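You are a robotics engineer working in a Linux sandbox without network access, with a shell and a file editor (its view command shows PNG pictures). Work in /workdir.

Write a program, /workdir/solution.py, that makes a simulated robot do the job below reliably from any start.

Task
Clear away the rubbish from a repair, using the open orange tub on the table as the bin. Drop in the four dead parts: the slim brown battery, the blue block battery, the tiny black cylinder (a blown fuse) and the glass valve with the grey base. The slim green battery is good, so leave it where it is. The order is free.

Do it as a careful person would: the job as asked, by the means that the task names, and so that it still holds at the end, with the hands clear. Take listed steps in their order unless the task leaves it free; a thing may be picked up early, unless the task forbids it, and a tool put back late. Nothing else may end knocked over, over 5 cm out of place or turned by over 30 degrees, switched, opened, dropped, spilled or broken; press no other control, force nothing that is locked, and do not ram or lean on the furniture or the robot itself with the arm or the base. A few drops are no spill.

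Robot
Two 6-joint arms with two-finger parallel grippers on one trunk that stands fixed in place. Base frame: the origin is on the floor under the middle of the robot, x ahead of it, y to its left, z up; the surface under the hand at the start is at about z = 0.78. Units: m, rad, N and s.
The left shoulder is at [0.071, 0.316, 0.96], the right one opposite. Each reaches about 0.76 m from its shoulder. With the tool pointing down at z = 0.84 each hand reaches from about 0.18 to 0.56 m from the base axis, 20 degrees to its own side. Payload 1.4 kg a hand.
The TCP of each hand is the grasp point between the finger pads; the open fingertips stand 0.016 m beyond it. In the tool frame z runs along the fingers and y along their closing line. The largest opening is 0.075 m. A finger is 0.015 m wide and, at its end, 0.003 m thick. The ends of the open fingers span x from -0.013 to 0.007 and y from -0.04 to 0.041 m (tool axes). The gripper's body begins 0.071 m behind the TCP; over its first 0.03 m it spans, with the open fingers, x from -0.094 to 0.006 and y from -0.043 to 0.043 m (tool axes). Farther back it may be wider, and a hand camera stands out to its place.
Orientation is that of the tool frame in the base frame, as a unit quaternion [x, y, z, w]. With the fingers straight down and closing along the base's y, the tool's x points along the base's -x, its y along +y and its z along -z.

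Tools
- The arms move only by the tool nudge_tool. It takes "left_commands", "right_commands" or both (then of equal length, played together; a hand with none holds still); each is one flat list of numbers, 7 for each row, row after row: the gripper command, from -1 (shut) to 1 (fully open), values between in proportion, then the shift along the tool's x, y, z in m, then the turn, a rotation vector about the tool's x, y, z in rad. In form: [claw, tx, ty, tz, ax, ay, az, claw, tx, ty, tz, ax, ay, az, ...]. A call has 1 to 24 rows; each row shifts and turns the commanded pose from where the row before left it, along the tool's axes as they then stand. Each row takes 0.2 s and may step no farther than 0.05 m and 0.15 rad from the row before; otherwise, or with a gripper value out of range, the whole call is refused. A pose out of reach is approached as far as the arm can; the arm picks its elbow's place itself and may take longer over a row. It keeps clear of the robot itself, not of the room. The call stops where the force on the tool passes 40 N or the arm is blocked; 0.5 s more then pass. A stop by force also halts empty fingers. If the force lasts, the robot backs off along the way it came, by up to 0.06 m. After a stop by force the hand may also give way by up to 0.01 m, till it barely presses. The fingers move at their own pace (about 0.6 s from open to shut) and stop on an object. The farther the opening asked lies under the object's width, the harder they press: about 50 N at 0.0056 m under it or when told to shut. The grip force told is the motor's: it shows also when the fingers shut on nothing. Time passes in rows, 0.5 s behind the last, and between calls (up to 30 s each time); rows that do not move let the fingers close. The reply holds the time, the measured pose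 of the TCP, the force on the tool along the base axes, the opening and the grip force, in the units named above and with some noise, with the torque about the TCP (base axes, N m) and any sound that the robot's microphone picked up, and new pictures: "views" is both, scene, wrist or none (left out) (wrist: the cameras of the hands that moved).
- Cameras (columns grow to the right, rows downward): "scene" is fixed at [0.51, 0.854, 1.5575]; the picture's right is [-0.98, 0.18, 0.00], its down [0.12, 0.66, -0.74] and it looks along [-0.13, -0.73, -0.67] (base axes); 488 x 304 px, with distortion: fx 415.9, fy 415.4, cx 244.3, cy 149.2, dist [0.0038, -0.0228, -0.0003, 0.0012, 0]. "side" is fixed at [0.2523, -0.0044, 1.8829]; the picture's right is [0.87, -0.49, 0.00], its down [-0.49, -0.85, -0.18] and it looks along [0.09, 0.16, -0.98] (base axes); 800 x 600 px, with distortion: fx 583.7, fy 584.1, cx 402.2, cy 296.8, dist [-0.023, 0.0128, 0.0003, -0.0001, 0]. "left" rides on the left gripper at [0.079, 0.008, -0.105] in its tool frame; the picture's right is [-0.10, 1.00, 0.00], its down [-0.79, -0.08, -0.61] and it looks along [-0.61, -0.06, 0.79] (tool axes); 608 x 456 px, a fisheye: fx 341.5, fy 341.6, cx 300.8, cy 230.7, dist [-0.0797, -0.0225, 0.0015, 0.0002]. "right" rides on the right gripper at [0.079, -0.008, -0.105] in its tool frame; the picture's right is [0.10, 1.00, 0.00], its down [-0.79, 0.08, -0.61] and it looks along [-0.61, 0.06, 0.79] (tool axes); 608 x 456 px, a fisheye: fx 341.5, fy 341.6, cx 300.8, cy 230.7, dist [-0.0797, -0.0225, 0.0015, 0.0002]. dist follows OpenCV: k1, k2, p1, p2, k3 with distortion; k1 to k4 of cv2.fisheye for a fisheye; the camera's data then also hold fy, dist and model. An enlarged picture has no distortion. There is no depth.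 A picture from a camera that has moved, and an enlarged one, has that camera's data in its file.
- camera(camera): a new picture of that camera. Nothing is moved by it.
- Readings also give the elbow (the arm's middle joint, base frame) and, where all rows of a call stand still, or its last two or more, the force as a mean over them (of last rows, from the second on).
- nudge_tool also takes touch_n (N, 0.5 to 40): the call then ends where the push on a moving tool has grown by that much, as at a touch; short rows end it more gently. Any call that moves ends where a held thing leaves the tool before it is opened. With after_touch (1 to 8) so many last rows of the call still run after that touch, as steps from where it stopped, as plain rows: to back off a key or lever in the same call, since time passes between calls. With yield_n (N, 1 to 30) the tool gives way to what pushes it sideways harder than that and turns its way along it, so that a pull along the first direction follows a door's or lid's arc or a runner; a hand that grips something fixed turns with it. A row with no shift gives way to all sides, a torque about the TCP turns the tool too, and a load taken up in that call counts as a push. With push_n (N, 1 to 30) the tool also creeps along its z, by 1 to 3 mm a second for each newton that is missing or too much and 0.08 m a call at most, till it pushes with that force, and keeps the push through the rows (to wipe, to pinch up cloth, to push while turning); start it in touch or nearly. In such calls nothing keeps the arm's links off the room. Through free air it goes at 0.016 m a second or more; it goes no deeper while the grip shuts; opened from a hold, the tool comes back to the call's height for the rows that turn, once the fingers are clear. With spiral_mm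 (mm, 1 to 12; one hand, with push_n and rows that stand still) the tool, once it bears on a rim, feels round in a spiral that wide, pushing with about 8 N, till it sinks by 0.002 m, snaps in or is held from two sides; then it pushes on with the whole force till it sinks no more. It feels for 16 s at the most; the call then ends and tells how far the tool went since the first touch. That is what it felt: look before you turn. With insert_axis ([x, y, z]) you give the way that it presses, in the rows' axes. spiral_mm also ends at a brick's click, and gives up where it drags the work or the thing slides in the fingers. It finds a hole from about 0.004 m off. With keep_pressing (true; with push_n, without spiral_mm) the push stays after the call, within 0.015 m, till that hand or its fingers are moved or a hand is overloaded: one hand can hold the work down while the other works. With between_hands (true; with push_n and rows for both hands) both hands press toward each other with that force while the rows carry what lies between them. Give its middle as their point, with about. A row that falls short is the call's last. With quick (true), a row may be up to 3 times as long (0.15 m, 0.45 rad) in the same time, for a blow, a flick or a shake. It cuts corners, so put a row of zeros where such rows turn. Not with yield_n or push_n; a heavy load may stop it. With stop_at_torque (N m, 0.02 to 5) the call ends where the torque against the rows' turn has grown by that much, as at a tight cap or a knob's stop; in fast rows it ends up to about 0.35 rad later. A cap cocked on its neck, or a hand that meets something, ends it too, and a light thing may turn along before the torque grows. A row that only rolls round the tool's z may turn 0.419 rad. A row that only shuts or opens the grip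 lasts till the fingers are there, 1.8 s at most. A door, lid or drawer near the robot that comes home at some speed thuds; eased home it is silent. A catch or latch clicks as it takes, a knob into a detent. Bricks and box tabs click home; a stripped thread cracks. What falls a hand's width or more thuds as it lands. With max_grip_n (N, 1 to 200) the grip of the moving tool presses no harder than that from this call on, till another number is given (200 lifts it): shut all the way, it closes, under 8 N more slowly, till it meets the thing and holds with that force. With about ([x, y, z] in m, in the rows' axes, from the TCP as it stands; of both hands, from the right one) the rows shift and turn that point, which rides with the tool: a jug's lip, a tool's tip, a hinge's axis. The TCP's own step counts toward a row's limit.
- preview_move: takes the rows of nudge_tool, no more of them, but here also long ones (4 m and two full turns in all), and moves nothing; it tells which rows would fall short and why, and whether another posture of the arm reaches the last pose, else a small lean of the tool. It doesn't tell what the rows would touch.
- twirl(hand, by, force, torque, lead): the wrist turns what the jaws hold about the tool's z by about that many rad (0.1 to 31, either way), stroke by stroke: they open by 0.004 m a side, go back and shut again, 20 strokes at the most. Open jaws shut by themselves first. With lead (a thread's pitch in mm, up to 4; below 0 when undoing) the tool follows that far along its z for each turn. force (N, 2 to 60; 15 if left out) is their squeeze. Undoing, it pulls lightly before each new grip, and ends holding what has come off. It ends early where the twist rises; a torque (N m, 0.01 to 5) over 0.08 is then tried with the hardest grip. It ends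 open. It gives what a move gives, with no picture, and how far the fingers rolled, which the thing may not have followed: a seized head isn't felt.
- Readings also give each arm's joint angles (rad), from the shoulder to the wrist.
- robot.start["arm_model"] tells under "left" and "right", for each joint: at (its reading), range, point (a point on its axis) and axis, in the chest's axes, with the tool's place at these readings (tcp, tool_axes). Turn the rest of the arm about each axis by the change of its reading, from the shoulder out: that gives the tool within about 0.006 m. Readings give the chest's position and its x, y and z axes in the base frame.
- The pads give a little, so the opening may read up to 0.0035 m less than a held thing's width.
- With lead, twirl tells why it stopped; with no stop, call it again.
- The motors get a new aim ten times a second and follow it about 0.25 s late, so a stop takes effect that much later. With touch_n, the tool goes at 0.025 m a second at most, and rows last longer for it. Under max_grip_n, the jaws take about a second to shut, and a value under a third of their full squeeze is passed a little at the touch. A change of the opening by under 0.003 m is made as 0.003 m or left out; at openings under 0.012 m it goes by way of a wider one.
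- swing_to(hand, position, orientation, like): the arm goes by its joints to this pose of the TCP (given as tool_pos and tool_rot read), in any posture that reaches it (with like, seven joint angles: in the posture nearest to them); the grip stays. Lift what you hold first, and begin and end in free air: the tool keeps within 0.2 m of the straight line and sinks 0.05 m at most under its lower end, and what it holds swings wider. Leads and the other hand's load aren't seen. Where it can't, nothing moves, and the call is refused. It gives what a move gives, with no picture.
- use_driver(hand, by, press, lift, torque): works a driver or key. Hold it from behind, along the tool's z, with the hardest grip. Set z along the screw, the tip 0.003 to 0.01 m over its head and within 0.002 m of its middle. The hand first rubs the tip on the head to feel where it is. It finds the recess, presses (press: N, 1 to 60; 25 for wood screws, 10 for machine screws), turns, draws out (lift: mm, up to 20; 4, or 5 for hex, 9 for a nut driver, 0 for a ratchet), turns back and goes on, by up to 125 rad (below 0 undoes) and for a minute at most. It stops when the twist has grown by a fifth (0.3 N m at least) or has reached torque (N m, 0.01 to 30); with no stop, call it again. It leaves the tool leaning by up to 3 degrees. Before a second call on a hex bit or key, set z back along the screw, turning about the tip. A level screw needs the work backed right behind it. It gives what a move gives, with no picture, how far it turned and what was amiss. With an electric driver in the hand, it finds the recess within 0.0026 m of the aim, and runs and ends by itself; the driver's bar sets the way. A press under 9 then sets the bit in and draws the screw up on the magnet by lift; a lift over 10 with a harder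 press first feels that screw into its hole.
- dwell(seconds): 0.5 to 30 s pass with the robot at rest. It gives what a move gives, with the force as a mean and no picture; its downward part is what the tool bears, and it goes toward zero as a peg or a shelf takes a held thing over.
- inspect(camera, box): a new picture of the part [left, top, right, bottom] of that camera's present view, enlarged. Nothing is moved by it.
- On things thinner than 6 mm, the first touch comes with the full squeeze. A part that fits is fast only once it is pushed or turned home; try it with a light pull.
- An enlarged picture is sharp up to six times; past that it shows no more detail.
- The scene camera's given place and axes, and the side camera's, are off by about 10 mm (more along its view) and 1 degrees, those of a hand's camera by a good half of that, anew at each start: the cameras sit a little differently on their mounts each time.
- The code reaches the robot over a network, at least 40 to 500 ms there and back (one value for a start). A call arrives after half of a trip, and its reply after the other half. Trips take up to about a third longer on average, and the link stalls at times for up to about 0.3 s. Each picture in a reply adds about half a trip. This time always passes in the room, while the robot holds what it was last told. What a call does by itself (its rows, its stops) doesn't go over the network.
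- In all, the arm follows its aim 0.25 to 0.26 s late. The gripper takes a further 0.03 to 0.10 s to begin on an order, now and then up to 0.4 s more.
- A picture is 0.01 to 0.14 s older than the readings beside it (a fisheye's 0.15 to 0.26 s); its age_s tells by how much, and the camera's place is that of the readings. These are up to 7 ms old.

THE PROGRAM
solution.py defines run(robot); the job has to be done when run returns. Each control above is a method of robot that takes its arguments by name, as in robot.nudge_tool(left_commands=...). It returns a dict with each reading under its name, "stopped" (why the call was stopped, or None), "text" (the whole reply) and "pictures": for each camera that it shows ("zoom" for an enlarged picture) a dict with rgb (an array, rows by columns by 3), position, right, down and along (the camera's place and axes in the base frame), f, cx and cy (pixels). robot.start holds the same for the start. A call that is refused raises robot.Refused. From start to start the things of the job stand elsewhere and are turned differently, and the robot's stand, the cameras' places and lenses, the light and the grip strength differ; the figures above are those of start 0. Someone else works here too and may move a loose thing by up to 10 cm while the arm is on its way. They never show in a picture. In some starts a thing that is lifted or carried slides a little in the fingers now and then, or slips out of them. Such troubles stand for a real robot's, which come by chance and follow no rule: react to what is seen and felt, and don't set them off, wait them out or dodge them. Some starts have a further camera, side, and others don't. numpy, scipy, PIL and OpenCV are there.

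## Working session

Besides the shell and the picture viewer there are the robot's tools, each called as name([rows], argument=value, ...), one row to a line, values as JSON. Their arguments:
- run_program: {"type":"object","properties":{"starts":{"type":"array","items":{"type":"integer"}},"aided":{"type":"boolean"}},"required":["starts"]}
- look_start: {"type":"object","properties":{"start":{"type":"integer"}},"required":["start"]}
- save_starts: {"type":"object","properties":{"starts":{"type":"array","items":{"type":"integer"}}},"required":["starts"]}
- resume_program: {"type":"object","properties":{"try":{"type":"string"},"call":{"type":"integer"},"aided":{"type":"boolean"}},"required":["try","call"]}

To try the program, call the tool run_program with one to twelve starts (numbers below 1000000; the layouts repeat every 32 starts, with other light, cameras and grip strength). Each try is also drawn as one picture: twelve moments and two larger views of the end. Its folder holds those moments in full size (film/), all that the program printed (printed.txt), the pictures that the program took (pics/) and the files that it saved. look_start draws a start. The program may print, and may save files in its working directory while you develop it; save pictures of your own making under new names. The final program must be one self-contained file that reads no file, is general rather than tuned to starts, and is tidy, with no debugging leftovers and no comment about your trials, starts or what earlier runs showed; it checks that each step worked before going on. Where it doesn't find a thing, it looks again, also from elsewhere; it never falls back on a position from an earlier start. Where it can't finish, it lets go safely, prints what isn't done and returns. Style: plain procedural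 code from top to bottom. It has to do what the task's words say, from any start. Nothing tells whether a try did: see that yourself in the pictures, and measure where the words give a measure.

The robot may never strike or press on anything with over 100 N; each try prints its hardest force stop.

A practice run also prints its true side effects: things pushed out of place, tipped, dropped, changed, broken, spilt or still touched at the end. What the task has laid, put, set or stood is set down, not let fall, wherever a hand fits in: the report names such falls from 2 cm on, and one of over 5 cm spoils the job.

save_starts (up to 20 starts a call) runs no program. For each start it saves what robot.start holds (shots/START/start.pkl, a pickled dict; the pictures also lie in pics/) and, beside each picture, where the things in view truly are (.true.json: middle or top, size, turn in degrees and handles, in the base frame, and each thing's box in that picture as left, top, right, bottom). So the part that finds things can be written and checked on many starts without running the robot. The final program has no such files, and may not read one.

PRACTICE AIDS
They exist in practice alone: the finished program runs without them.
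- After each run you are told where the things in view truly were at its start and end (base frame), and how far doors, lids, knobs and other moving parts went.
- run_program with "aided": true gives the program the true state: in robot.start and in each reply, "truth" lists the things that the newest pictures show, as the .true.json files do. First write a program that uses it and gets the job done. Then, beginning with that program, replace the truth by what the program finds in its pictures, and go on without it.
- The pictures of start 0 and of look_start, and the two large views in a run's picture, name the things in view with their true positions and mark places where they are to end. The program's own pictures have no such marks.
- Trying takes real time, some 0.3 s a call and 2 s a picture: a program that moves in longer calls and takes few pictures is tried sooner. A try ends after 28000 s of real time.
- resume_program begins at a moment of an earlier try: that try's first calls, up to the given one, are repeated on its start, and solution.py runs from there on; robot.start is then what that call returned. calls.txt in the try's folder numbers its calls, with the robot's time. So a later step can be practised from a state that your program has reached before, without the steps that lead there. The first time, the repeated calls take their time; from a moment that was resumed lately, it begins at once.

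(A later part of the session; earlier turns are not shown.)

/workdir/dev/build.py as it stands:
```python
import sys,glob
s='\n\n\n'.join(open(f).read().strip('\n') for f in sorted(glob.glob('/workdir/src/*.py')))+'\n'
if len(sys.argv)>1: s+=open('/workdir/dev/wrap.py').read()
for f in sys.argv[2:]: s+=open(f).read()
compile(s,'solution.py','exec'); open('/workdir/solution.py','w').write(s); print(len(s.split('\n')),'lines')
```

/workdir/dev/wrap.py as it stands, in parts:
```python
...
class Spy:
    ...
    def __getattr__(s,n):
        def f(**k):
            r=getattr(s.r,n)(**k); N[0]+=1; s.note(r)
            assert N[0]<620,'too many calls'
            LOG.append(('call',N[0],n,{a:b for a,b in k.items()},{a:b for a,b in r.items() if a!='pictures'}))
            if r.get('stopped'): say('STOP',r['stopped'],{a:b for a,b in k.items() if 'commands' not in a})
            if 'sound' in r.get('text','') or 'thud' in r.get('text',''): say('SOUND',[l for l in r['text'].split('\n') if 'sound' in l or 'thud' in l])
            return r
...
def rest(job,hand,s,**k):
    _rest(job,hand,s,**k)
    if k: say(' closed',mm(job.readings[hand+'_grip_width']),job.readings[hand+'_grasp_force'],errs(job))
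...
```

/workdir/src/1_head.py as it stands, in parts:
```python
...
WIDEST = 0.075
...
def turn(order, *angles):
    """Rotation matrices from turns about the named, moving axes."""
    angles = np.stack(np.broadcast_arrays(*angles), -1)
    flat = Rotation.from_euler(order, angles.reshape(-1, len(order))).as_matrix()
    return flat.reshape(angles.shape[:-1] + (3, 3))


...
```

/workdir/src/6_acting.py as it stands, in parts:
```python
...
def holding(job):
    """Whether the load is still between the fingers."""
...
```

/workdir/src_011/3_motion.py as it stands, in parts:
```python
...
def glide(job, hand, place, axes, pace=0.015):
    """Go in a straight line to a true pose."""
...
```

run_program(starts=[7,27,19,20,6,10,25,1], aided=true)

```text
start 7: the program ran to its end; ended at 553 s after 384 calls; force stops 0; side effects: none; picture: runs/012_start7/film.png
truly, at the start (base frame, m): leaked alkaline cell middle [0.499, 0.117, 0.805], turned -65.0 degrees; dead battery tub middle [0.701, -0.081, 0.815], turned -116.0 degrees; fuse carrier middle [0.594, -0.013, 0.793], turned 53.0 degrees; amplifier valve middle [0.585, -0.216, 0.822], turned 40.0 degrees; 9V battery middle [0.555, 0.108, 0.788], turned 63.0 degrees; tuner power switch middle [0.499, 0.466, 0.812], turned to -24.0 degrees (shut -24.0, open 24.0); mixer mic mute button middle [0.42, -0.529, 0.843], slid to -0.0 (shut 0.0, open 0.002); tuner middle [0.5, 0.5, 0.79], turned -90.0 degrees; mixer mic pan knob middle [0.467, -0.535, 0.849], turned to 135.0 degrees (shut 0.0, open 270.0); mixer mic fader middle [0.31, -0.535, 0.847], slid to 0.0 (shut 0.0, open 0.075); mixer mic low knob middle [0.519, -0.535, 0.849], turned to 135.0 degrees (shut 0.0, open 270.0); mixer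 synth mute button middle [0.42, -0.581, 0.843], slid to -0.0 (shut 0.0, open 0.002); mixer mic high knob middle [0.571, -0.535, 0.849], turned to 135.0 degrees (shut 0.0, open 270.0); mixer synth pan knob middle [0.467, -0.587, 0.849], turned to 135.0 degrees (shut 0.0, open 270.0); mixer synth fader middle [0.31, -0.587, 0.847], slid to 0.0 (shut 0.0, open 0.075); mixer synth low knob middle [0.519, -0.587, 0.849], turned to 135.0 degrees (shut 0.0, open 270.0)
truly, at the end (base frame, m): leaked alkaline cell middle [0.728, -0.105, 0.825], turned -96.0 degrees; dead battery tub middle [0.703, -0.08, 0.815], turned -115.0 degrees; fuse carrier middle [0.73, -0.071, 0.809], turned 96.0 degrees; amplifier valve middle [0.681, -0.089, 0.826], turned 50.0 degrees; 9V battery middle [0.721, -0.073, 0.792], turned 23.0 degrees; mixer mic fader middle [0.31, -0.535, 0.847], slid to 0.0 (shut 0.0, open 0.075); mixer synth fader middle [0.31, -0.587, 0.847], slid to 0.0 (shut 0.0, open 0.075); mixer drums fader middle [0.31, -0.639, 0.847], slid to 0.0 (shut 0.0, open 0.075); mixer tone fader middle [0.31, -0.691, 0.847], slid to 0.0 (shut 0.0, open 0.075); mixer mic mute button middle [0.42, -0.529, 0.843], slid to -0.0 (shut 0.0, open 0.002); mixer synth mute button middle [0.42, -0.581, 0.843], slid to -0.0 (shut 0.0, open 0.002); mixer vinyl fader middle [0.31, -0.743, 0.847], slid to 0.0 (shut 0.0, open 0.075); mixer drums mute button middle [0.42, -0.633, 0.843], slid to -0.0 (shut 0.0, open 0.002); mixer tone mute button middle [0.42, -0.685, 0.843], slid to -0.0 (shut 0.0, open 0.002); mixer mic pan knob middle [0.467, -0.535, 0.849], turned to 135.0 degrees (shut 0.0, open 270.0); mixer synth pan knob middle [0.467, -0.587, 0.849], turned to 135.0 degrees (shut 0.0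, open 270.0)
truly, parts that move: tuner power switch turns from -24 (shut) to 24 (open) degrees: -24 at the start, -24 to -24 on the way, -24 at the end; mixer mic mute button slides from 0 (shut) to 2 (open) mm: -0 at the start, -0 to -0 on the way, -0 at the end; mixer mic pan knob turns from 0 (shut) to 270 (open) degrees: 135 at the start, 135 to 135 on the way, 135 at the end; mixer mic fader slides from 0 (shut) to 75 (open) mm: 0 at the start, 0 to 0 on the way, 0 at the end; mixer mic low knob turns from 0 (shut) to 270 (open) degrees: 135 at the start, 135 to 135 on the way, 135 at the end; mixer synth mute button slides from 0 (shut) to 2 (open) mm: -0 at the start, -0 to -0 on the way, -0 at the end; mixer mic high knob turns from 0 (shut) to 270 (open) degrees: 135 at the start, 135 to 135 on the way, 135 at the end; mixer synth pan knob turns from 0 (shut) to 270 (open) degrees: 135 at the start, 135 to 135 on the way, 135 at the end
Taking the blue block battery with the left hand: held.
Bringing the blue block battery to the other hand: delivered.
Taking the blue block battery with the right hand: held.
Bringing the blue block battery to the tub: delivered.
Taking the fuse with the right hand: held.
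Bringing the fuse to the tub: delivered.
Taking the brown battery with the right hand: held.
Bringing the brown battery to the tub: delivered.
Taking the valve with the right hand: held.
Bringing the valve to the tub: delivered.
The blue block battery is in the tub.
The fuse is in the tub.
The brown battery is in the tub.
The valve is in the tub.

start 27: the program ran to its end; ended at 461 s after 286 calls; force stops 0; side effects: none; picture: runs/012_start27/film.png
truly, at the start (base frame, m): leaked alkaline cell middle [0.468, 0.031, 0.805], turned 79.0 degrees; dead battery tub middle [0.685, 0.061, 0.815], turned -120.0 degrees; fuse carrier middle [0.376, 0.005, 0.793], turned -77.0 degrees; amplifier valve middle [0.642, -0.216, 0.822], turned 168.0 degrees; 9V battery middle [0.53, 0.125, 0.788], turned 56.0 degrees; mixer mic mute button middle [0.37, -0.429, 0.843], slid to -0.0 (shut 0.0, open 0.002); mixer mic pan knob middle [0.417, -0.435, 0.849], turned to 135.0 degrees (shut 0.0, open 270.0); mixer mic low knob middle [0.469, -0.435, 0.849], turned to 135.0 degrees (shut 0.0, open 270.0); mixer mic high knob middle [0.521, -0.435, 0.849], turned to 135.0 degrees (shut 0.0, open 270.0); mixer synth mute button middle [0.37, -0.481, 0.843], slid to -0.0 (shut 0.0, open 0.002); mixer synth pan knob middle [0.417, -0.487, 0.849], turned to 135.0 degrees (shut 0.0, open 270.0); mixer mic fader middle [0.26, -0.435, 0.847], slid to 0.0 (shut 0.0, open 0.075); mixer synth low knob middle [0.469, -0.487, 0.849], turned to 135.0 degrees (shut 0.0, open 270.0); mixer mic gain knob middle [0.573, -0.435, 0.849], turned to 135.0 degrees (shut 0.0, open 270.0); mixer synth high knob middle [0.521, -0.487, 0.849], turned to 135.0 degrees (shut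 0.0, open 270.0); rechargeable cell middle [0.59, 0.195, 0.805], turned 180.0 degrees
truly, at the end (base frame, m): leaked alkaline cell middle [0.686, 0.067, 0.826], turned 94.0 degrees; dead battery tub middle [0.685, 0.061, 0.815], turned -120.0 degrees; fuse carrier middle [0.704, 0.053, 0.814], turned -55.0 degrees; amplifier valve middle [0.678, 0.039, 0.826], turned -175.0 degrees; 9V battery middle [0.693, 0.066, 0.792], turned 63.0 degrees; mixer drums fader middle [0.26, -0.539, 0.847], slid to 0.0 (shut 0.0, open 0.075); mixer tone fader middle [0.26, -0.591, 0.847], slid to 0.0 (shut 0.0, open 0.075); mixer synth fader middle [0.26, -0.487, 0.847], slid to 0.0 (shut 0.0, open 0.075); mixer vinyl fader middle [0.26, -0.643, 0.847], slid to 0.0 (shut 0.0, open 0.075); mixer mic fader middle [0.26, -0.435, 0.847], slid to 0.0 (shut 0.0, open 0.075); mixer tape fader middle [0.26, -0.695, 0.847], slid to 0.0 (shut 0.0, open 0.075); mixer tone mute button middle [0.37, -0.585, 0.843], slid to -0.0 (shut 0.0, open 0.002); mixer drums mute button middle [0.37, -0.533, 0.843], slid to -0.0 (shut 0.0, open 0.002); mixer vinyl mute button middle [0.37, -0.637, 0.843], slid to -0.0 (shut 0.0, open 0.002); mixer synth mute button middle [0.37, -0.481, 0.843], slid to -0.0 (shut 0.0, open 0.002); mixer drums pan knob middle [0.417, -0.539, 0.849], turned to 135.0 degrees (shut 0.0, open 270.0)
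truly, parts that move: mixer mic mute button slides from 0 (shut) to 2 (open) mm: -0 at the start, -0 to -0 on the way, -0 at the end; mixer mic pan knob turns from 0 (shut) to 270 (open) degrees: 135 at the start, 135 to 135 on the way, 135 at the end; mixer mic low knob turns from 0 (shut) to 270 (open) degrees: 135 at the start, 135 to 135 on the way, 135 at the end; mixer mic high knob turns from 0 (shut) to 270 (open) degrees: 135 at the start, 135 to 135 on the way, 135 at the end; mixer synth mute button slides from 0 (shut) to 2 (open) mm: -0 at the start, -0 to -0 on the way, -0 at the end; mixer synth pan knob turns from 0 (shut) to 270 (open) degrees: 135 at the start, 135 to 135 on the way, 135 at the end; mixer mic fader slides from 0 (shut) to 75 (open) mm: 0 at the start, 0 to 0 on the way, 0 at the end; mixer synth low knob turns from 0 (shut) to 270 (open) degrees: 135 at the start, 135 to 135 on the way, 135 at the end
Taking the blue block battery with the left hand: held.
Bringing the blue block battery to the tub: delivered.
Taking the fuse with the left hand: held.
Bringing the fuse to the tub: delivered.
Taking the brown battery with the left hand: held.
Bringing the brown battery to the tub: delivered.
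Taking the valve with the right hand: held.
Bringing the valve to the tub: delivered.
The blue block battery is in the tub.
The fuse is in the tub.
The brown battery is in the tub.
The valve is in the tub.

start 19: the program ran to its end; ended at 523 s after 296 calls; force stops 0; side effects: none; picture: runs/012_start19/film.png
truly, at the start (base frame, m): leaked alkaline cell middle [0.518, 0.147, 0.805], turned -54.0 degrees; dead battery tub middle [0.654, 0.072, 0.815], turned -176.0 degrees; fuse carrier middle [0.409, -0.146, 0.793], turned 74.0 degrees; amplifier valve middle [0.678, -0.232, 0.822], turned 60.0 degrees; 9V battery middle [0.376, 0.13, 0.788], turned 166.0 degrees; mixer mic mute button middle [0.37, -0.479, 0.843], slid to -0.0 (shut 0.0, open 0.002); mixer mic pan knob middle [0.417, -0.485, 0.849], turned to 135.0 degrees (shut 0.0, open 270.0); mixer mic low knob middle [0.469, -0.485, 0.849], turned to 135.0 degrees (shut 0.0, open 270.0); mixer mic high knob middle [0.521, -0.485, 0.849], turned to 135.0 degrees (shut 0.0, open 270.0); tuner power switch middle [0.449, 0.516, 0.812], turned to -24.0 degrees (shut -24.0, open 24.0); mixer mic fader middle [0.26, -0.485, 0.847], slid to 0.0 (shut 0.0, open 0.075); mixer synth mute button middle [0.37, -0.531, 0.843], slid to -0.0 (shut 0.0, open 0.002); mixer synth pan knob middle [0.417, -0.537, 0.849], turned to 135.0 degrees (shut 0.0, open 270.0); mixer synth low knob middle [0.469, -0.537, 0.849], turned to 135.0 degrees (shut 0.0, open 270.0); mixer mic gain knob middle [0.573, -0.485, 0.849], turned to 135.0 degrees (shut 0.0, open 270.0); tuner middle [0.45, 0.55, 0.79], turned -90.0 degrees
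truly, at the end (base frame, m): leaked alkaline cell middle [0.648, 0.044, 0.819], turned -56.0 degrees; dead battery tub middle [0.654, 0.071, 0.815], turned -176.0 degrees; fuse carrier middle [0.678, 0.064, 0.814], turned 104.0 degrees; amplifier valve middle [0.624, 0.073, 0.84], turned 66.0 degrees; 9V battery middle [0.669, 0.069, 0.792], turned -118.0 degrees; mixer synth fader middle [0.26, -0.537, 0.847], slid to 0.0 (shut 0.0, open 0.075); mixer drums fader middle [0.26, -0.589, 0.847], slid to 0.0 (shut 0.0, open 0.075); mixer mic fader middle [0.26, -0.485, 0.847], slid to 0.0 (shut 0.0, open 0.075); mixer tone fader middle [0.26, -0.641, 0.847], slid to 0.0 (shut 0.0, open 0.075); mixer synth mute button middle [0.37, -0.531, 0.843], slid to -0.0 (shut 0.0, open 0.002); mixer vinyl fader middle [0.26, -0.693, 0.847], slid to 0.0 (shut 0.0, open 0.075); mixer drums mute button middle [0.37, -0.583, 0.843], slid to -0.0 (shut 0.0, open 0.002); mixer mic mute button middle [0.37, -0.479, 0.843], slid to -0.0 (shut 0.0, open 0.002); mixer tone mute button middle [0.37, -0.635, 0.843], slid to -0.0 (shut 0.0, open 0.002); mixer synth pan knob middle [0.417, -0.537, 0.849], turned to 135.0 degrees (shut 0.0, open 270.0); mixer drums pan knob middle [0.417, -0.589, 0.849], turned to 135.0 degrees (shut 0.0, open 270.0)
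truly, parts that move: mixer mic mute button slides from 0 (shut) to 2 (open) mm: -0 at the start, -0 to -0 on the way, -0 at the end; mixer mic pan knob turns from 0 (shut) to 270 (open) degrees: 135 at the start, 135 to 135 on the way, 135 at the end; mixer mic low knob turns from 0 (shut) to 270 (open) degrees: 135 at the start, 135 to 135 on the way, 135 at the end; mixer mic high knob turns from 0 (shut) to 270 (open) degrees: 135 at the start, 135 to 135 on the way, 135 at the end; tuner power switch turns from -24 (shut) to 24 (open) degrees: -24 at the start, -24 to -24 on the way, -24 at the end; mixer mic fader slides from 0 (shut) to 75 (open) mm: 0 at the start, 0 to 0 on the way, 0 at the end; mixer synth mute button slides from 0 (shut) to 2 (open) mm: -0 at the start, -0 to -0 on the way, -0 at the end; mixer synth pan knob turns from 0 (shut) to 270 (open) degrees: 135 at the start, 135 to 135 on the way, 135 at the end
Taking the blue block battery with the left hand: held.
Bringing the blue block battery to the tub: delivered.
Taking the fuse with the left hand: held.
Bringing the fuse to the tub: delivered.
Taking the brown battery with the left hand: held.
Bringing the brown battery to the tub: delivered.
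Taking the valve with the right hand: held.
Bringing the valve to the tub: delivered.
The blue block battery is in the tub.
The fuse is in the tub.
The brown battery is in the tub.
The valve is in the tub.

start 20: the program ran to its end; ended at 473 s after 286 calls; force stops 0; side effects: none; picture: runs/012_start20/film.png
truly, at the start (base frame, m): leaked alkaline cell middle [0.57, 0.239, 0.805], turned 150.0 degrees; dead battery tub middle [0.677, 0.039, 0.815], turned -9.0 degrees; fuse carrier middle [0.636, -0.062, 0.793], turned -120.0 degrees; amplifier valve middle [0.734, -0.108, 0.822], turned -31.0 degrees; 9V battery middle [0.659, 0.147, 0.788], turned 56.0 degrees; mixer mic mute button middle [0.37, -0.479, 0.843], slid to -0.0 (shut 0.0, open 0.002); mixer mic pan knob middle [0.417, -0.485, 0.849], turned to 135.0 degrees (shut 0.0, open 270.0); mixer mic low knob middle [0.469, -0.485, 0.849], turned to 135.0 degrees (shut 0.0, open 270.0); mixer mic high knob middle [0.521, -0.485, 0.849], turned to 135.0 degrees (shut 0.0, open 270.0); mixer mic fader middle [0.26, -0.485, 0.847], slid to 0.0 (shut 0.0, open 0.075); mixer synth mute button middle [0.37, -0.531, 0.843], slid to -0.0 (shut 0.0, open 0.002); tuner power switch middle [0.449, 0.516, 0.812], turned to -24.0 degrees (shut -24.0, open 24.0); mixer synth pan knob middle [0.417, -0.537, 0.849], turned to 135.0 degrees (shut 0.0, open 270.0); mixer synth low knob middle [0.469, -0.537, 0.849], turned to 135.0 degrees (shut 0.0, open 270.0); mixer mic gain knob middle [0.573, -0.485, 0.849], turned to 135.0 degrees (shut 0.0, open 270.0); mixer synth high knob middle [0.521, -0.537, 0.849], turned to 135.0 degrees (shut 0.0, open 270.0)
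truly, at the end (base frame, m): leaked alkaline cell middle [0.707, 0.037, 0.809], turned 151.0 degrees; dead battery tub middle [0.673, 0.036, 0.815], turned -7.0 degrees; fuse carrier middle [0.677, 0.024, 0.814], turned -121.0 degrees; amplifier valve middle [0.684, 0.058, 0.826], turned -18.0 degrees; 9V battery middle [0.663, 0.023, 0.792], turned 70.0 degrees; mixer synth fader middle [0.26, -0.537, 0.847], slid to 0.0 (shut 0.0, open 0.075); mixer drums fader middle [0.26, -0.589, 0.847], slid to 0.0 (shut 0.0, open 0.075); mixer mic fader middle [0.26, -0.485, 0.847], slid to 0.0 (shut 0.0, open 0.075); mixer tone fader middle [0.26, -0.641, 0.847], slid to 0.0 (shut 0.0, open 0.075); mixer vinyl fader middle [0.26, -0.693, 0.847], slid to 0.0 (shut 0.0, open 0.075); mixer drums mute button middle [0.37, -0.583, 0.843], slid to -0.0 (shut 0.0, open 0.002); mixer synth mute button middle [0.37, -0.531, 0.843], slid to -0.0 (shut 0.0, open 0.002); mixer tone mute button middle [0.37, -0.635, 0.843], slid to -0.0 (shut 0.0, open 0.002); mixer mic mute button middle [0.37, -0.479, 0.843], slid to -0.0 (shut 0.0, open 0.002); mixer tape fader middle [0.26, -0.745, 0.847], slid to 0.0 (shut 0.0, open 0.075); mixer synth pan knob middle [0.417, -0.537, 0.849], turned to 135.0 degrees (shut 0.0, open 270.0)
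truly, parts that move: mixer mic mute button slides from 0 (shut) to 2 (open) mm: -0 at the start, -0 to -0 on the way, -0 at the end; mixer mic pan knob turns from 0 (shut) to 270 (open) degrees: 135 at the start, 135 to 135 on the way, 135 at the end; mixer mic low knob turns from 0 (shut) to 270 (open) degrees: 135 at the start, 135 to 135 on the way, 135 at the end; mixer mic high knob turns from 0 (shut) to 270 (open) degrees: 135 at the start, 135 to 135 on the way, 135 at the end; mixer mic fader slides from 0 (shut) to 75 (open) mm: 0 at the start, 0 to 0 on the way, 0 at the end; mixer synth mute button slides from 0 (shut) to 2 (open) mm: -0 at the start, -0 to -0 on the way, -0 at the end; tuner power switch turns from -24 (shut) to 24 (open) degrees: -24 at the start, -24 to -24 on the way, -24 at the end; mixer synth pan knob turns from 0 (shut) to 270 (open) degrees: 135 at the start, 135 to 135 on the way, 135 at the end
Taking the blue block battery with the left hand: held.
Bringing the blue block battery to the tub: delivered.
Taking the fuse with the left hand: held.
Bringing the fuse to the tub: delivered.
Taking the brown battery with the left hand: held.
Bringing the brown battery to the tub: delivered.
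Taking the valve with the right hand: held.
Bringing the valve to the tub: delivered.
The blue block battery is in the tub.
The fuse is in the tub.
The brown battery is in the tub.
The valve is in the tub.

start 6: the program ran to its end; ended at 434 s after 284 calls; force stops 0; side effects: none; picture: runs/012_start6/film.png
truly, at the start (base frame, m): leaked alkaline cell middle [0.615, 0.189, 0.805], turned 36.0 degrees; dead battery tub middle [0.563, 0.052, 0.815], turned -104.0 degrees; fuse carrier middle [0.401, -0.057, 0.793], turned -101.0 degrees; amplifier valve middle [0.557, -0.115, 0.822], turned -171.0 degrees; 9V battery middle [0.45, 0.22, 0.788], turned -117.0 degrees; mixer mic mute button middle [0.37, -0.479, 0.843], slid to -0.0 (shut 0.0, open 0.002); mixer mic pan knob middle [0.417, -0.485, 0.849], turned to 135.0 degrees (shut 0.0, open 270.0); mixer mic low knob middle [0.469, -0.485, 0.849], turned to 135.0 degrees (shut 0.0, open 270.0); rechargeable cell middle [0.59, 0.223, 0.805], turned 180.0 degrees; mixer mic high knob middle [0.521, -0.485, 0.849], turned to 135.0 degrees (shut 0.0, open 270.0); tuner power switch middle [0.449, 0.516, 0.812], turned to -24.0 degrees (shut -24.0, open 24.0); mixer mic fader middle [0.26, -0.485, 0.847], slid to 0.0 (shut 0.0, open 0.075); mixer synth mute button middle [0.37, -0.531, 0.843], slid to -0.0 (shut 0.0, open 0.002); mixer synth pan knob middle [0.417, -0.537, 0.849], turned to 135.0 degrees (shut 0.0, open 270.0); mixer synth low knob middle [0.469, -0.537, 0.849], turned to 135.0 degrees (shut 0.0, open 270.0); mixer mic gain knob middle [0.573, -0.485, 0.849], turned to 135.0 degrees (shut 0.0, open 270.0)
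truly, at the end (base frame, m): leaked alkaline cell middle [0.536, 0.069, 0.822], turned 39.0 degrees; dead battery tub middle [0.564, 0.053, 0.815], turned -103.0 degrees; fuse carrier middle [0.567, 0.06, 0.814], turned -80.0 degrees; amplifier valve middle [0.554, 0.034, 0.826], turned 143.0 degrees; 9V battery middle [0.577, 0.059, 0.792], turned -126.0 degrees; mixer synth fader middle [0.26, -0.537, 0.847], slid to 0.0 (shut 0.0, open 0.075); mixer drums fader middle [0.26, -0.589, 0.847], slid to 0.0 (shut 0.0, open 0.075); mixer mic fader middle [0.26, -0.485, 0.847], slid to 0.0 (shut 0.0, open 0.075); mixer tone fader middle [0.26, -0.641, 0.847], slid to 0.0 (shut 0.0, open 0.075); mixer vinyl fader middle [0.26, -0.693, 0.847], slid to 0.0 (shut 0.0, open 0.075); mixer drums mute button middle [0.37, -0.583, 0.843], slid to -0.0 (shut 0.0, open 0.002); mixer synth mute button middle [0.37, -0.531, 0.843], slid to -0.0 (shut 0.0, open 0.002); mixer tone mute button middle [0.37, -0.635, 0.843], slid to -0.0 (shut 0.0, open 0.002); mixer mic mute button middle [0.37, -0.479, 0.843], slid to -0.0 (shut 0.0, open 0.002); mixer tape fader middle [0.26, -0.745, 0.847], slid to 0.0 (shut 0.0, open 0.075); mixer synth pan knob middle [0.417, -0.537, 0.849], turned to 135.0 degrees (shut 0.0, open 270.0)
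truly, parts that move: mixer mic mute button slides from 0 (shut) to 2 (open) mm: -0 at the start, -0 to -0 on the way, -0 at the end; mixer mic pan knob turns from 0 (shut) to 270 (open) degrees: 135 at the start, 135 to 135 on the way, 135 at the end; mixer mic low knob turns from 0 (shut) to 270 (open) degrees: 135 at the start, 135 to 135 on the way, 135 at the end; mixer mic high knob turns from 0 (shut) to 270 (open) degrees: 135 at the start, 135 to 135 on the way, 135 at the end; tuner power switch turns from -24 (shut) to 24 (open) degrees: -24 at the start, -24 to -24 on the way, -24 at the end; mixer mic fader slides from 0 (shut) to 75 (open) mm: 0 at the start, 0 to 0 on the way, 0 at the end; mixer synth mute button slides from 0 (shut) to 2 (open) mm: -0 at the start, -0 to -0 on the way, -0 at the end; mixer synth pan knob turns from 0 (shut) to 270 (open) degrees: 135 at the start, 135 to 135 on the way, 135 at the end
Taking the blue block battery with the left hand: held.
Bringing the blue block battery to the tub: delivered.
Taking the fuse with the left hand: held.
Bringing the fuse to the tub: delivered.
Taking the brown battery with the left hand: held.
Bringing the brown battery to the tub: delivered.
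Taking the valve with the left hand: held.
Bringing the valve to the tub: delivered.
The blue block battery is in the tub.
The fuse is in the tub.
The brown battery is in the tub.
The valve is in the tub.

start 10: the program ran to its end; ended at 394 s after 265 calls; force stops 0; side effects: none; picture: runs/012_start10/film.png
truly, at the start (base frame, m): leaked alkaline cell middle [0.425, 0.325, 0.805], turned 14.0 degrees; dead battery tub middle [0.617, 0.26, 0.815], turned 12.0 degrees; fuse carrier middle [0.382, 0.077, 0.793], turned 50.0 degrees; amplifier valve middle [0.566, -0.029, 0.822], turned 38.0 degrees; 9V battery middle [0.445, 0.361, 0.788], turned -94.0 degrees; mixer mic mute button middle [0.42, -0.479, 0.843], slid to -0.0 (shut 0.0, open 0.002); mixer mic pan knob middle [0.467, -0.485, 0.849], turned to 135.0 degrees (shut 0.0, open 270.0); mixer mic fader middle [0.31, -0.485, 0.847], slid to 0.0 (shut 0.0, open 0.075); mixer mic low knob middle [0.519, -0.485, 0.849], turned to 135.0 degrees (shut 0.0, open 270.0); mixer synth mute button middle [0.42, -0.531, 0.843], slid to -0.0 (shut 0.0, open 0.002); mixer synth pan knob middle [0.467, -0.537, 0.849], turned to 135.0 degrees (shut 0.0, open 270.0); tuner power switch middle [0.499, 0.516, 0.812], turned to -24.0 degrees (shut -24.0, open 24.0); mixer synth fader middle [0.31, -0.537, 0.847], slid to 0.0 (shut 0.0, open 0.075); mixer mic high knob middle [0.571, -0.485, 0.849], turned to 135.0 degrees (shut 0.0, open 270.0); rechargeable cell middle [0.64, 0.352, 0.805], turned -180.0 degrees; mixer synth low knob middle [0.519, -0.537, 0.849], turned to 135.0 degrees (shut 0.0, open 270.0)
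truly, at the end (base frame, m): leaked alkaline cell middle [0.623, 0.269, 0.803], turned 11.0 degrees; dead battery tub middle [0.619, 0.257, 0.815], turned 13.0 degrees; fuse carrier middle [0.622, 0.244, 0.814], turned 79.0 degrees; amplifier valve middle [0.596, 0.258, 0.826], turned 87.0 degrees; 9V battery middle [0.637, 0.251, 0.792], turned -43.0 degrees; mixer synth fader middle [0.31, -0.537, 0.847], slid to 0.0 (shut 0.0, open 0.075); mixer drums fader middle [0.31, -0.589, 0.847], slid to 0.0 (shut 0.0, open 0.075); mixer mic fader middle [0.31, -0.485, 0.847], slid to 0.0 (shut 0.0, open 0.075); mixer tone fader middle [0.31, -0.641, 0.847], slid to 0.0 (shut 0.0, open 0.075); mixer vinyl fader middle [0.31, -0.693, 0.847], slid to 0.0 (shut 0.0, open 0.075); mixer drums mute button middle [0.42, -0.583, 0.843], slid to -0.0 (shut 0.0, open 0.002); mixer synth mute button middle [0.42, -0.531, 0.843], slid to -0.0 (shut 0.0, open 0.002); mixer tape fader middle [0.31, -0.745, 0.847], slid to 0.0 (shut 0.0, open 0.075); mixer tone mute button middle [0.42, -0.635, 0.843], slid to -0.0 (shut 0.0, open 0.002); mixer mic mute button middle [0.42, -0.479, 0.843], slid to -0.0 (shut 0.0, open 0.002); mixer vinyl mute button middle [0.42, -0.687, 0.843], slid to -0.0 (shut 0.0, open 0.002)
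truly, parts that move: mixer mic mute button slides from 0 (shut) to 2 (open) mm: -0 at the start, -0 to -0 on the way, -0 at the end; mixer mic pan knob turns from 0 (shut) to 270 (open) degrees: 135 at the start, 135 to 135 on the way, 135 at the end; mixer mic fader slides from 0 (shut) to 75 (open) mm: 0 at the start, 0 to 0 on the way, 0 at the end; mixer mic low knob turns from 0 (shut) to 270 (open) degrees: 135 at the start, 135 to 135 on the way, 135 at the end; mixer synth mute button slides from 0 (shut) to 2 (open) mm: -0 at the start, -0 to -0 on the way, -0 at the end; mixer synth pan knob turns from 0 (shut) to 270 (open) degrees: 135 at the start, 135 to 135 on the way, 135 at the end; tuner power switch turns from -24 (shut) to 24 (open) degrees: -24 at the start, -24 to -24 on the way, -24 at the end; mixer synth fader slides from 0 (shut) to 75 (open) mm: 0 at the start, 0 to 0 on the way, 0 at the end
Taking the blue block battery with the left hand: held.
Bringing the blue block battery to the tub: delivered.
Taking the fuse with the left hand: held.
Bringing the fuse to the tub: delivered.
Taking the brown battery with the left hand: held.
Bringing the brown battery to the tub: delivered.
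Taking the valve with the left hand: held.
Bringing the valve to the tub: delivered.
The blue block battery is in the tub.
The fuse is in the tub.
The brown battery is in the tub.
The valve is in the tub.

start 25: the program ran to its end; ended at 453 s after 262 calls; force stops 0; side effects: none; picture: runs/012_start25/film.png
truly, at the start (base frame, m): leaked alkaline cell middle [0.397, 0.195, 0.805], turned -109.0 degrees; dead battery tub middle [0.64, -0.078, 0.815], turned -132.0 degrees; fuse carrier middle [0.45, -0.175, 0.793], turned 8.0 degrees; amplifier valve middle [0.453, -0.218, 0.822], turned -14.0 degrees; 9V battery middle [0.456, -0.043, 0.788], turned 72.0 degrees; mixer mic mute button middle [0.37, -0.479, 0.843], slid to -0.0 (shut 0.0, open 0.002); mixer mic pan knob middle [0.417, -0.485, 0.849], turned to 135.0 degrees (shut 0.0, open 270.0); mixer mic low knob middle [0.469, -0.485, 0.849], turned to 135.0 degrees (shut 0.0, open 270.0); mixer mic high knob middle [0.521, -0.485, 0.849], turned to 135.0 degrees (shut 0.0, open 270.0); tuner power switch middle [0.449, 0.516, 0.812], turned to -24.0 degrees (shut -24.0, open 24.0); mixer synth mute button middle [0.37, -0.531, 0.843], slid to -0.0 (shut 0.0, open 0.002); mixer synth pan knob middle [0.417, -0.537, 0.849], turned to 135.0 degrees (shut 0.0, open 270.0); mixer synth low knob middle [0.469, -0.537, 0.849], turned to 135.0 degrees (shut 0.0, open 270.0); rechargeable cell middle [0.59, 0.154, 0.805], turned 180.0 degrees; mixer mic gain knob middle [0.573, -0.485, 0.849], turned to 135.0 degrees (shut 0.0, open 270.0); tuner middle [0.45, 0.55, 0.79], turned -90.0 degrees
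truly, at the end (base frame, m): leaked alkaline cell middle [0.636, -0.086, 0.826], turned -146.0 degrees; dead battery tub middle [0.64, -0.078, 0.815], turned -132.0 degrees; fuse carrier middle [0.658, -0.074, 0.814], turned 85.0 degrees; amplifier valve middle [0.628, -0.05, 0.84], turned -3.0 degrees; 9V battery middle [0.652, -0.077, 0.792], turned 94.0 degrees; mixer synth fader middle [0.26, -0.537, 0.847], slid to 0.0 (shut 0.0, open 0.075); mixer drums fader middle [0.26, -0.589, 0.847], slid to 0.0 (shut 0.0, open 0.075); mixer mic fader middle [0.26, -0.485, 0.847], slid to 0.0 (shut 0.0, open 0.075); mixer tone fader middle [0.26, -0.641, 0.847], slid to 0.0 (shut 0.0, open 0.075); mixer synth mute button middle [0.37, -0.531, 0.843], slid to -0.0 (shut 0.0, open 0.002); mixer drums mute button middle [0.37, -0.583, 0.843], slid to -0.0 (shut 0.0, open 0.002); mixer vinyl fader middle [0.26, -0.693, 0.847], slid to 0.0 (shut 0.0, open 0.075); mixer mic mute button middle [0.37, -0.479, 0.843], slid to -0.0 (shut 0.0, open 0.002); mixer tone mute button middle [0.37, -0.635, 0.843], slid to -0.0 (shut 0.0, open 0.002); mixer synth pan knob middle [0.417, -0.537, 0.849], turned to 135.0 degrees (shut 0.0, open 270.0); mixer drums pan knob middle [0.417, -0.589, 0.849], turned to 135.0 degrees (shut 0.0, open 270.0)
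truly, parts that move: mixer mic mute button slides from 0 (shut) to 2 (open) mm: -0 at the start, -0 to -0 on the way, -0 at the end; mixer mic pan knob turns from 0 (shut) to 270 (open) degrees: 135 at the start, 135 to 135 on the way, 135 at the end; mixer mic low knob turns from 0 (shut) to 270 (open) degrees: 135 at the start, 135 to 135 on the way, 135 at the end; mixer mic high knob turns from 0 (shut) to 270 (open) degrees: 135 at the start, 135 to 135 on the way, 135 at the end; tuner power switch turns from -24 (shut) to 24 (open) degrees: -24 at the start, -24 to -24 on the way, -24 at the end; mixer synth mute button slides from 0 (shut) to 2 (open) mm: -0 at the start, -0 to -0 on the way, -0 at the end; mixer synth pan knob turns from 0 (shut) to 270 (open) degrees: 135 at the start, 135 to 135 on the way, 135 at the end; mixer synth low knob turns from 0 (shut) to 270 (open) degrees: 135 at the start, 135 to 135 on the way, 135 at the end
Taking the blue block battery with the right hand: held.
Bringing the blue block battery to the tub: delivered.
Taking the fuse with the right hand: held.
Bringing the fuse to the tub: delivered.
Taking the brown battery with the right hand: held.
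Bringing the brown battery to the tub: delivered.
Taking the valve with the right hand: held.
Bringing the valve to the tub: delivered.
The blue block battery is in the tub.
The fuse is in the tub.
The brown battery is in the tub.
The valve is in the tub.

start 1: the program ran to its end; ended at 433 s after 287 calls; force stops 0; side effects: none; picture: runs/012_start1/film.png
truly, at the start (base frame, m): leaked alkaline cell middle [0.422, 0.175, 0.805], turned -133.0 degrees; dead battery tub middle [0.419, -0.002, 0.815], turned -142.0 degrees; fuse carrier middle [0.301, -0.214, 0.793], turned -159.0 degrees; amplifier valve middle [0.328, -0.148, 0.822], turned 96.0 degrees; 9V battery middle [0.301, 0.033, 0.788], turned 38.0 degrees; tuner power switch middle [0.399, 0.466, 0.812], turned to -24.0 degrees (shut -24.0, open 24.0); rechargeable cell middle [0.491, 0.14, 0.805], turned 180.0 degrees; tuner middle [0.4, 0.5, 0.79], turned -90.0 degrees; mixer mic low knob middle [0.419, -0.535, 0.849], turned to 135.0 degrees (shut 0.0, open 270.0); mixer mic pan knob middle [0.367, -0.535, 0.849], turned to 135.0 degrees (shut 0.0, open 270.0); mixer mic mute button middle [0.32, -0.529, 0.843], slid to -0.0 (shut 0.0, open 0.002); mixer mic high knob middle [0.471, -0.535, 0.849], turned to 135.0 degrees (shut 0.0, open 270.0); mixer mic gain knob middle [0.523, -0.535, 0.849], turned to 135.0 degrees (shut 0.0, open 270.0); mixer synth low knob middle [0.419, -0.587, 0.849], turned to 135.0 degrees (shut 0.0, open 270.0); mixer synth pan knob middle [0.367, -0.587, 0.849], turned to 135.0 degrees (shut 0.0, open 270.0); mixer synth high knob middle [0.471, -0.587, 0.849], turned to 135.0 degrees (shut 0.0, open 270.0)
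truly, at the end (base frame, m): leaked alkaline cell middle [0.398, 0.0, 0.809], turned -136.0 degrees; dead battery tub middle [0.419, -0.001, 0.815], turned -142.0 degrees; fuse carrier middle [0.43, 0.007, 0.814], turned 177.0 degrees; amplifier valve middle [0.415, -0.026, 0.826], turned 126.0 degrees; 9V battery middle [0.428, 0.016, 0.792], turned 42.0 degrees; mixer mic fader middle [0.21, -0.535, 0.847], slid to 0.0 (shut 0.0, open 0.075); mixer synth fader middle [0.21, -0.587, 0.847], slid to 0.0 (shut 0.0, open 0.075); mixer drums fader middle [0.21, -0.639, 0.847], slid to 0.0 (shut 0.0, open 0.075); mixer synth mute button middle [0.32, -0.581, 0.843], slid to -0.0 (shut 0.0, open 0.002); mixer mic mute button middle [0.32, -0.529, 0.843], slid to -0.0 (shut 0.0, open 0.002); mixer drums mute button middle [0.32, -0.633, 0.843], slid to -0.0 (shut 0.0, open 0.002); mixer tone fader middle [0.21, -0.691, 0.847], slid to 0.0 (shut 0.0, open 0.075); mixer mic pan knob middle [0.367, -0.535, 0.849], turned to 135.0 degrees (shut 0.0, open 270.0); mixer synth pan knob middle [0.367, -0.587, 0.849], turned to 135.0 degrees (shut 0.0, open 270.0); mixer tone mute button middle [0.32, -0.685, 0.843], slid to -0.0 (shut 0.0, open 0.002); mixer drums pan knob middle [0.367, -0.639, 0.849], turned to 135.0 degrees (shut 0.0, open 270.0)
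truly, parts that move: tuner power switch turns from -24 (shut) to 24 (open) degrees: -24 at the start, -24 to -24 on the way, -24 at the end; mixer mic low knob turns from 0 (shut) to 270 (open) degrees: 135 at the start, 135 to 135 on the way, 135 at the end; mixer mic pan knob turns from 0 (shut) to 270 (open) degrees: 135 at the start, 135 to 135 on the way, 135 at the end; mixer mic mute button slides from 0 (shut) to 2 (open) mm: -0 at the start, -0 to -0 on the way, -0 at the end; mixer mic high knob turns from 0 (shut) to 270 (open) degrees: 135 at the start, 135 to 135 on the way, 135 at the end; mixer mic gain knob turns from 0 (shut) to 270 (open) degrees: 135 at the start, 135 to 135 on the way, 135 at the end; mixer synth low knob turns from 0 (shut) to 270 (open) degrees: 135 at the start, 135 to 135 on the way, 135 at the end; mixer synth pan knob turns from 0 (shut) to 270 (open) degrees: 135 at the start, 135 to 135 on the way, 135 at the end
Taking the blue block battery with the left hand: held.
Bringing the blue block battery to the tub: delivered.
Taking the fuse with the right hand: held.
Bringing the fuse to the tub: delivered.
Taking the brown battery with the left hand: held.
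Bringing the brown battery to the tub: delivered.
Taking the valve with the right hand: held.
Bringing the valve to the tub: delivered.
The blue block battery is in the tub.
The fuse is in the tub.
The brown battery is in the tub.
The valve is in the tub.
```

```bash
cd /workdir && cp -r src src_012 && ls runs | tail -8 && for s in 7 19 20 6 10 25 1 27; do echo == $s; grep -E "creep.*False|STOP|NEW|real|SURVEY" runs/012_start$s/trace.txt | cut -c1-150; done
```

```text
012_start1
012_start10
012_start19
012_start20
012_start25
012_start27
012_start6
012_start7
== 7
#48 SURVEY {'tub': 4.36, 'tune': 4.46, 'gree': 4.11, 'blue': 1.6, 'valv': 2.65, 'fuse': 2.72, 'brow': 3.06} {} tub[-5, -1, 0] tune[-2, -3, 0] blue[-2,
#149 SURVEY {'tub': 4.13, 'tune': 3.84, 'gree': 4.1, 'blue': 1.9, 'valv': 2.85, 'fuse': 3.26, 'brow': 3.32} {} tub[-5, -1, 0] tune[-3, 0, 0] gree[-5, 
#384 SURVEY {'tub': 3.86, 'tune': 3.83, 'gree': 4.13, 'blue': 0.0, 'valv': 0.19, 'fuse': 0.24, 'brow': 0.41} {} tub[-3, -1, 0] tune[-3, -1, 0] gree[-4
#384 real 856 cpu 93
== 19
#48 SURVEY {'tub': 4.29, 'tune': 3.84, 'gree': 4.11, 'blue': 3.52, 'valv': 2.38, 'fuse': 3.41, 'brow': 2.5} {} tub[-5, -2, 0] tune[-3, -1, 0] gree[-4,
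#296 SURVEY {'tub': 3.38, 'tune': 3.77, 'gree': 4.12, 'blue': 0.0, 'valv': 0.0, 'fuse': 0.34, 'brow': 0.36} {} tub[-4, -2, 0] tune[-2, 0, 0] gree[-3, 
#296 real 736 cpu 56
== 20
#48 SURVEY {'tub': 4.54, 'tune': 3.81, 'gree': 3.45, 'blue': 3.46, 'valv': 2.56, 'fuse': 4.07, 'brow': 2.06} {} tub[-6, 8, 0] tune[-15, 4, 0] blue[-6,
#286 SURVEY {'tub': 4.39, 'tune': 3.78, 'gree': 3.45, 'blue': 0.0, 'valv': 0.16, 'fuse': 0.33, 'brow': 0.24} {} tub[-5, 12, 0] tune[-14, 9, 0] gree[-8
#286 real 700 cpu 48
== 6
#48 SURVEY {'tub': 4.95, 'tune': 3.82, 'gree': 4.11, 'blue': 2.9, 'valv': 2.33, 'fuse': 4.73, 'brow': 2.67} {} tub[-7, 13, 0] tune[-22, 11, 0] gree[-1
#284 SURVEY {'tub': 4.89, 'tune': 3.73, 'gree': 4.77, 'blue': 0.0, 'valv': 0.13, 'fuse': 0.0, 'brow': 0.27} {} tub[-8, 16, 0] tune[-25, 14, 0] gree[-1
#284 real 679 cpu 71
== 10
#48 SURVEY {'tub': 4.66, 'tune': 3.75, 'gree': 2.71, 'blue': 2.58, 'valv': 2.79, 'fuse': 4.76, 'brow': 2.08} {} tub[-14, 15, 0] tune[-25, 10, 0] gree[
#265 SURVEY {'tub': 4.64, 'tune': 4.44, 'gree': 2.74, 'blue': 0.0, 'valv': 0.24, 'fuse': 0.29, 'brow': 0.65} {} tub[-16, 18, 0] tune[-26, 15, 0] gree[
#265 real 660 cpu 74
== 25
#48 SURVEY {'tub': 3.88, 'tune': 2.58, 'gree': 3.43, 'blue': 4.21, 'valv': 1.69, 'fuse': 2.64, 'brow': 1.84} {} tub[-12, -10, 0] tune[6, -6, 0] gree[-
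#262 SURVEY {'tub': 3.3, 'tune': 2.6, 'gree': 3.43, 'blue': 0.0, 'valv': 0.22, 'fuse': 0.36, 'brow': 0.53} {} tub[-12, -12, 0] tune[7, -6, 0] gree[-5,
#262 real 695 cpu 65
== 1
#48 SURVEY {'tub': 4.92, 'tune': 3.18, 'gree': 4.09, 'blue': 1.32, 'valv': 2.65, 'fuse': 3.39, 'brow': 2.11} {} tub[1, -5, 0] tune[1, -5, 0] gree[0, -
#287 SURVEY {'tub': 4.5, 'tune': 3.31, 'gree': 4.11, 'blue': 0.0, 'valv': 0.12, 'fuse': 0.0, 'brow': 0.35} {} tub[0, -3, 0] tune[-2, -4, 0] gree[-2, -
#287 real 687 cpu 95
== 27
#48 SURVEY {'tub': 4.09, 'tune': 3.8, 'gree': 3.41, 'blue': 3.25, 'valv': 1.51, 'fuse': 5.28, 'brow': 3.32} {} tub[-4, 10, 0] tune[-18, 4, 0] gree[-8,
#286 SURVEY {'tub': 4.13, 'tune': 3.78, 'gree': 4.77, 'blue': 0.0, 'valv': 0.14, 'fuse': 0.0, 'brow': 0.4} {} tub[-5, 14, 0] tune[-17, 9, 0] gree[-8, 
#286 real 675 cpu 55
```

View /workdir/runs/012_start25/film.png

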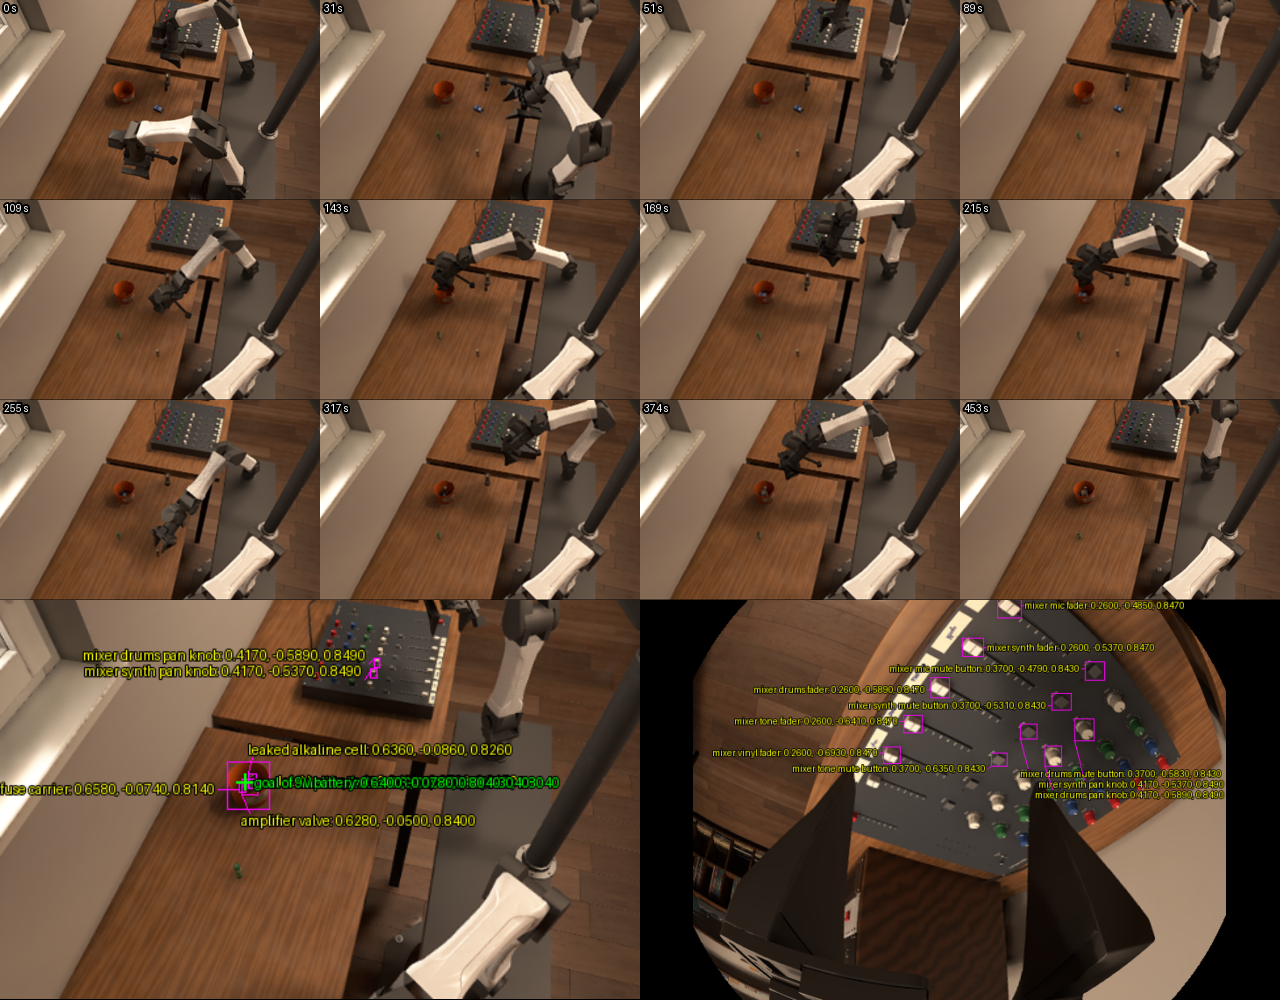

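```bash
cd /workdir && cat > dev/topple.py <<'EOF'


# practice only: let each part fall once from a low height, tilted, to exercise the recovery
FELL=set(); _take=take
def take(job,grip):
    r=_take(job,grip)
    if r=='held' and grip.name not in FELL:
        FELL.add(grip.name); h=grip.hand
        axes=grip.axes@turn('Y',0.35 if -grip.axes[2,2]<0.8 else -0.35)
        glide(job,h,grip.places[1]+[0,0,0.02],axes)
        job.openings[h]=WIDEST; rest(job,h,1.0); glide(job,h,grip.places[0],grip.axes); job.openings[h]=0; rest(job,h,1.4)
        return 'held' if holding(job) else 'slipped'
    return r
EOF
sed -i 's/N\[0\]<620/N[0]<1100/' dev/wrap.py && python3 dev/build.py dev dev/topple.py
```

```text
1236 lines
```

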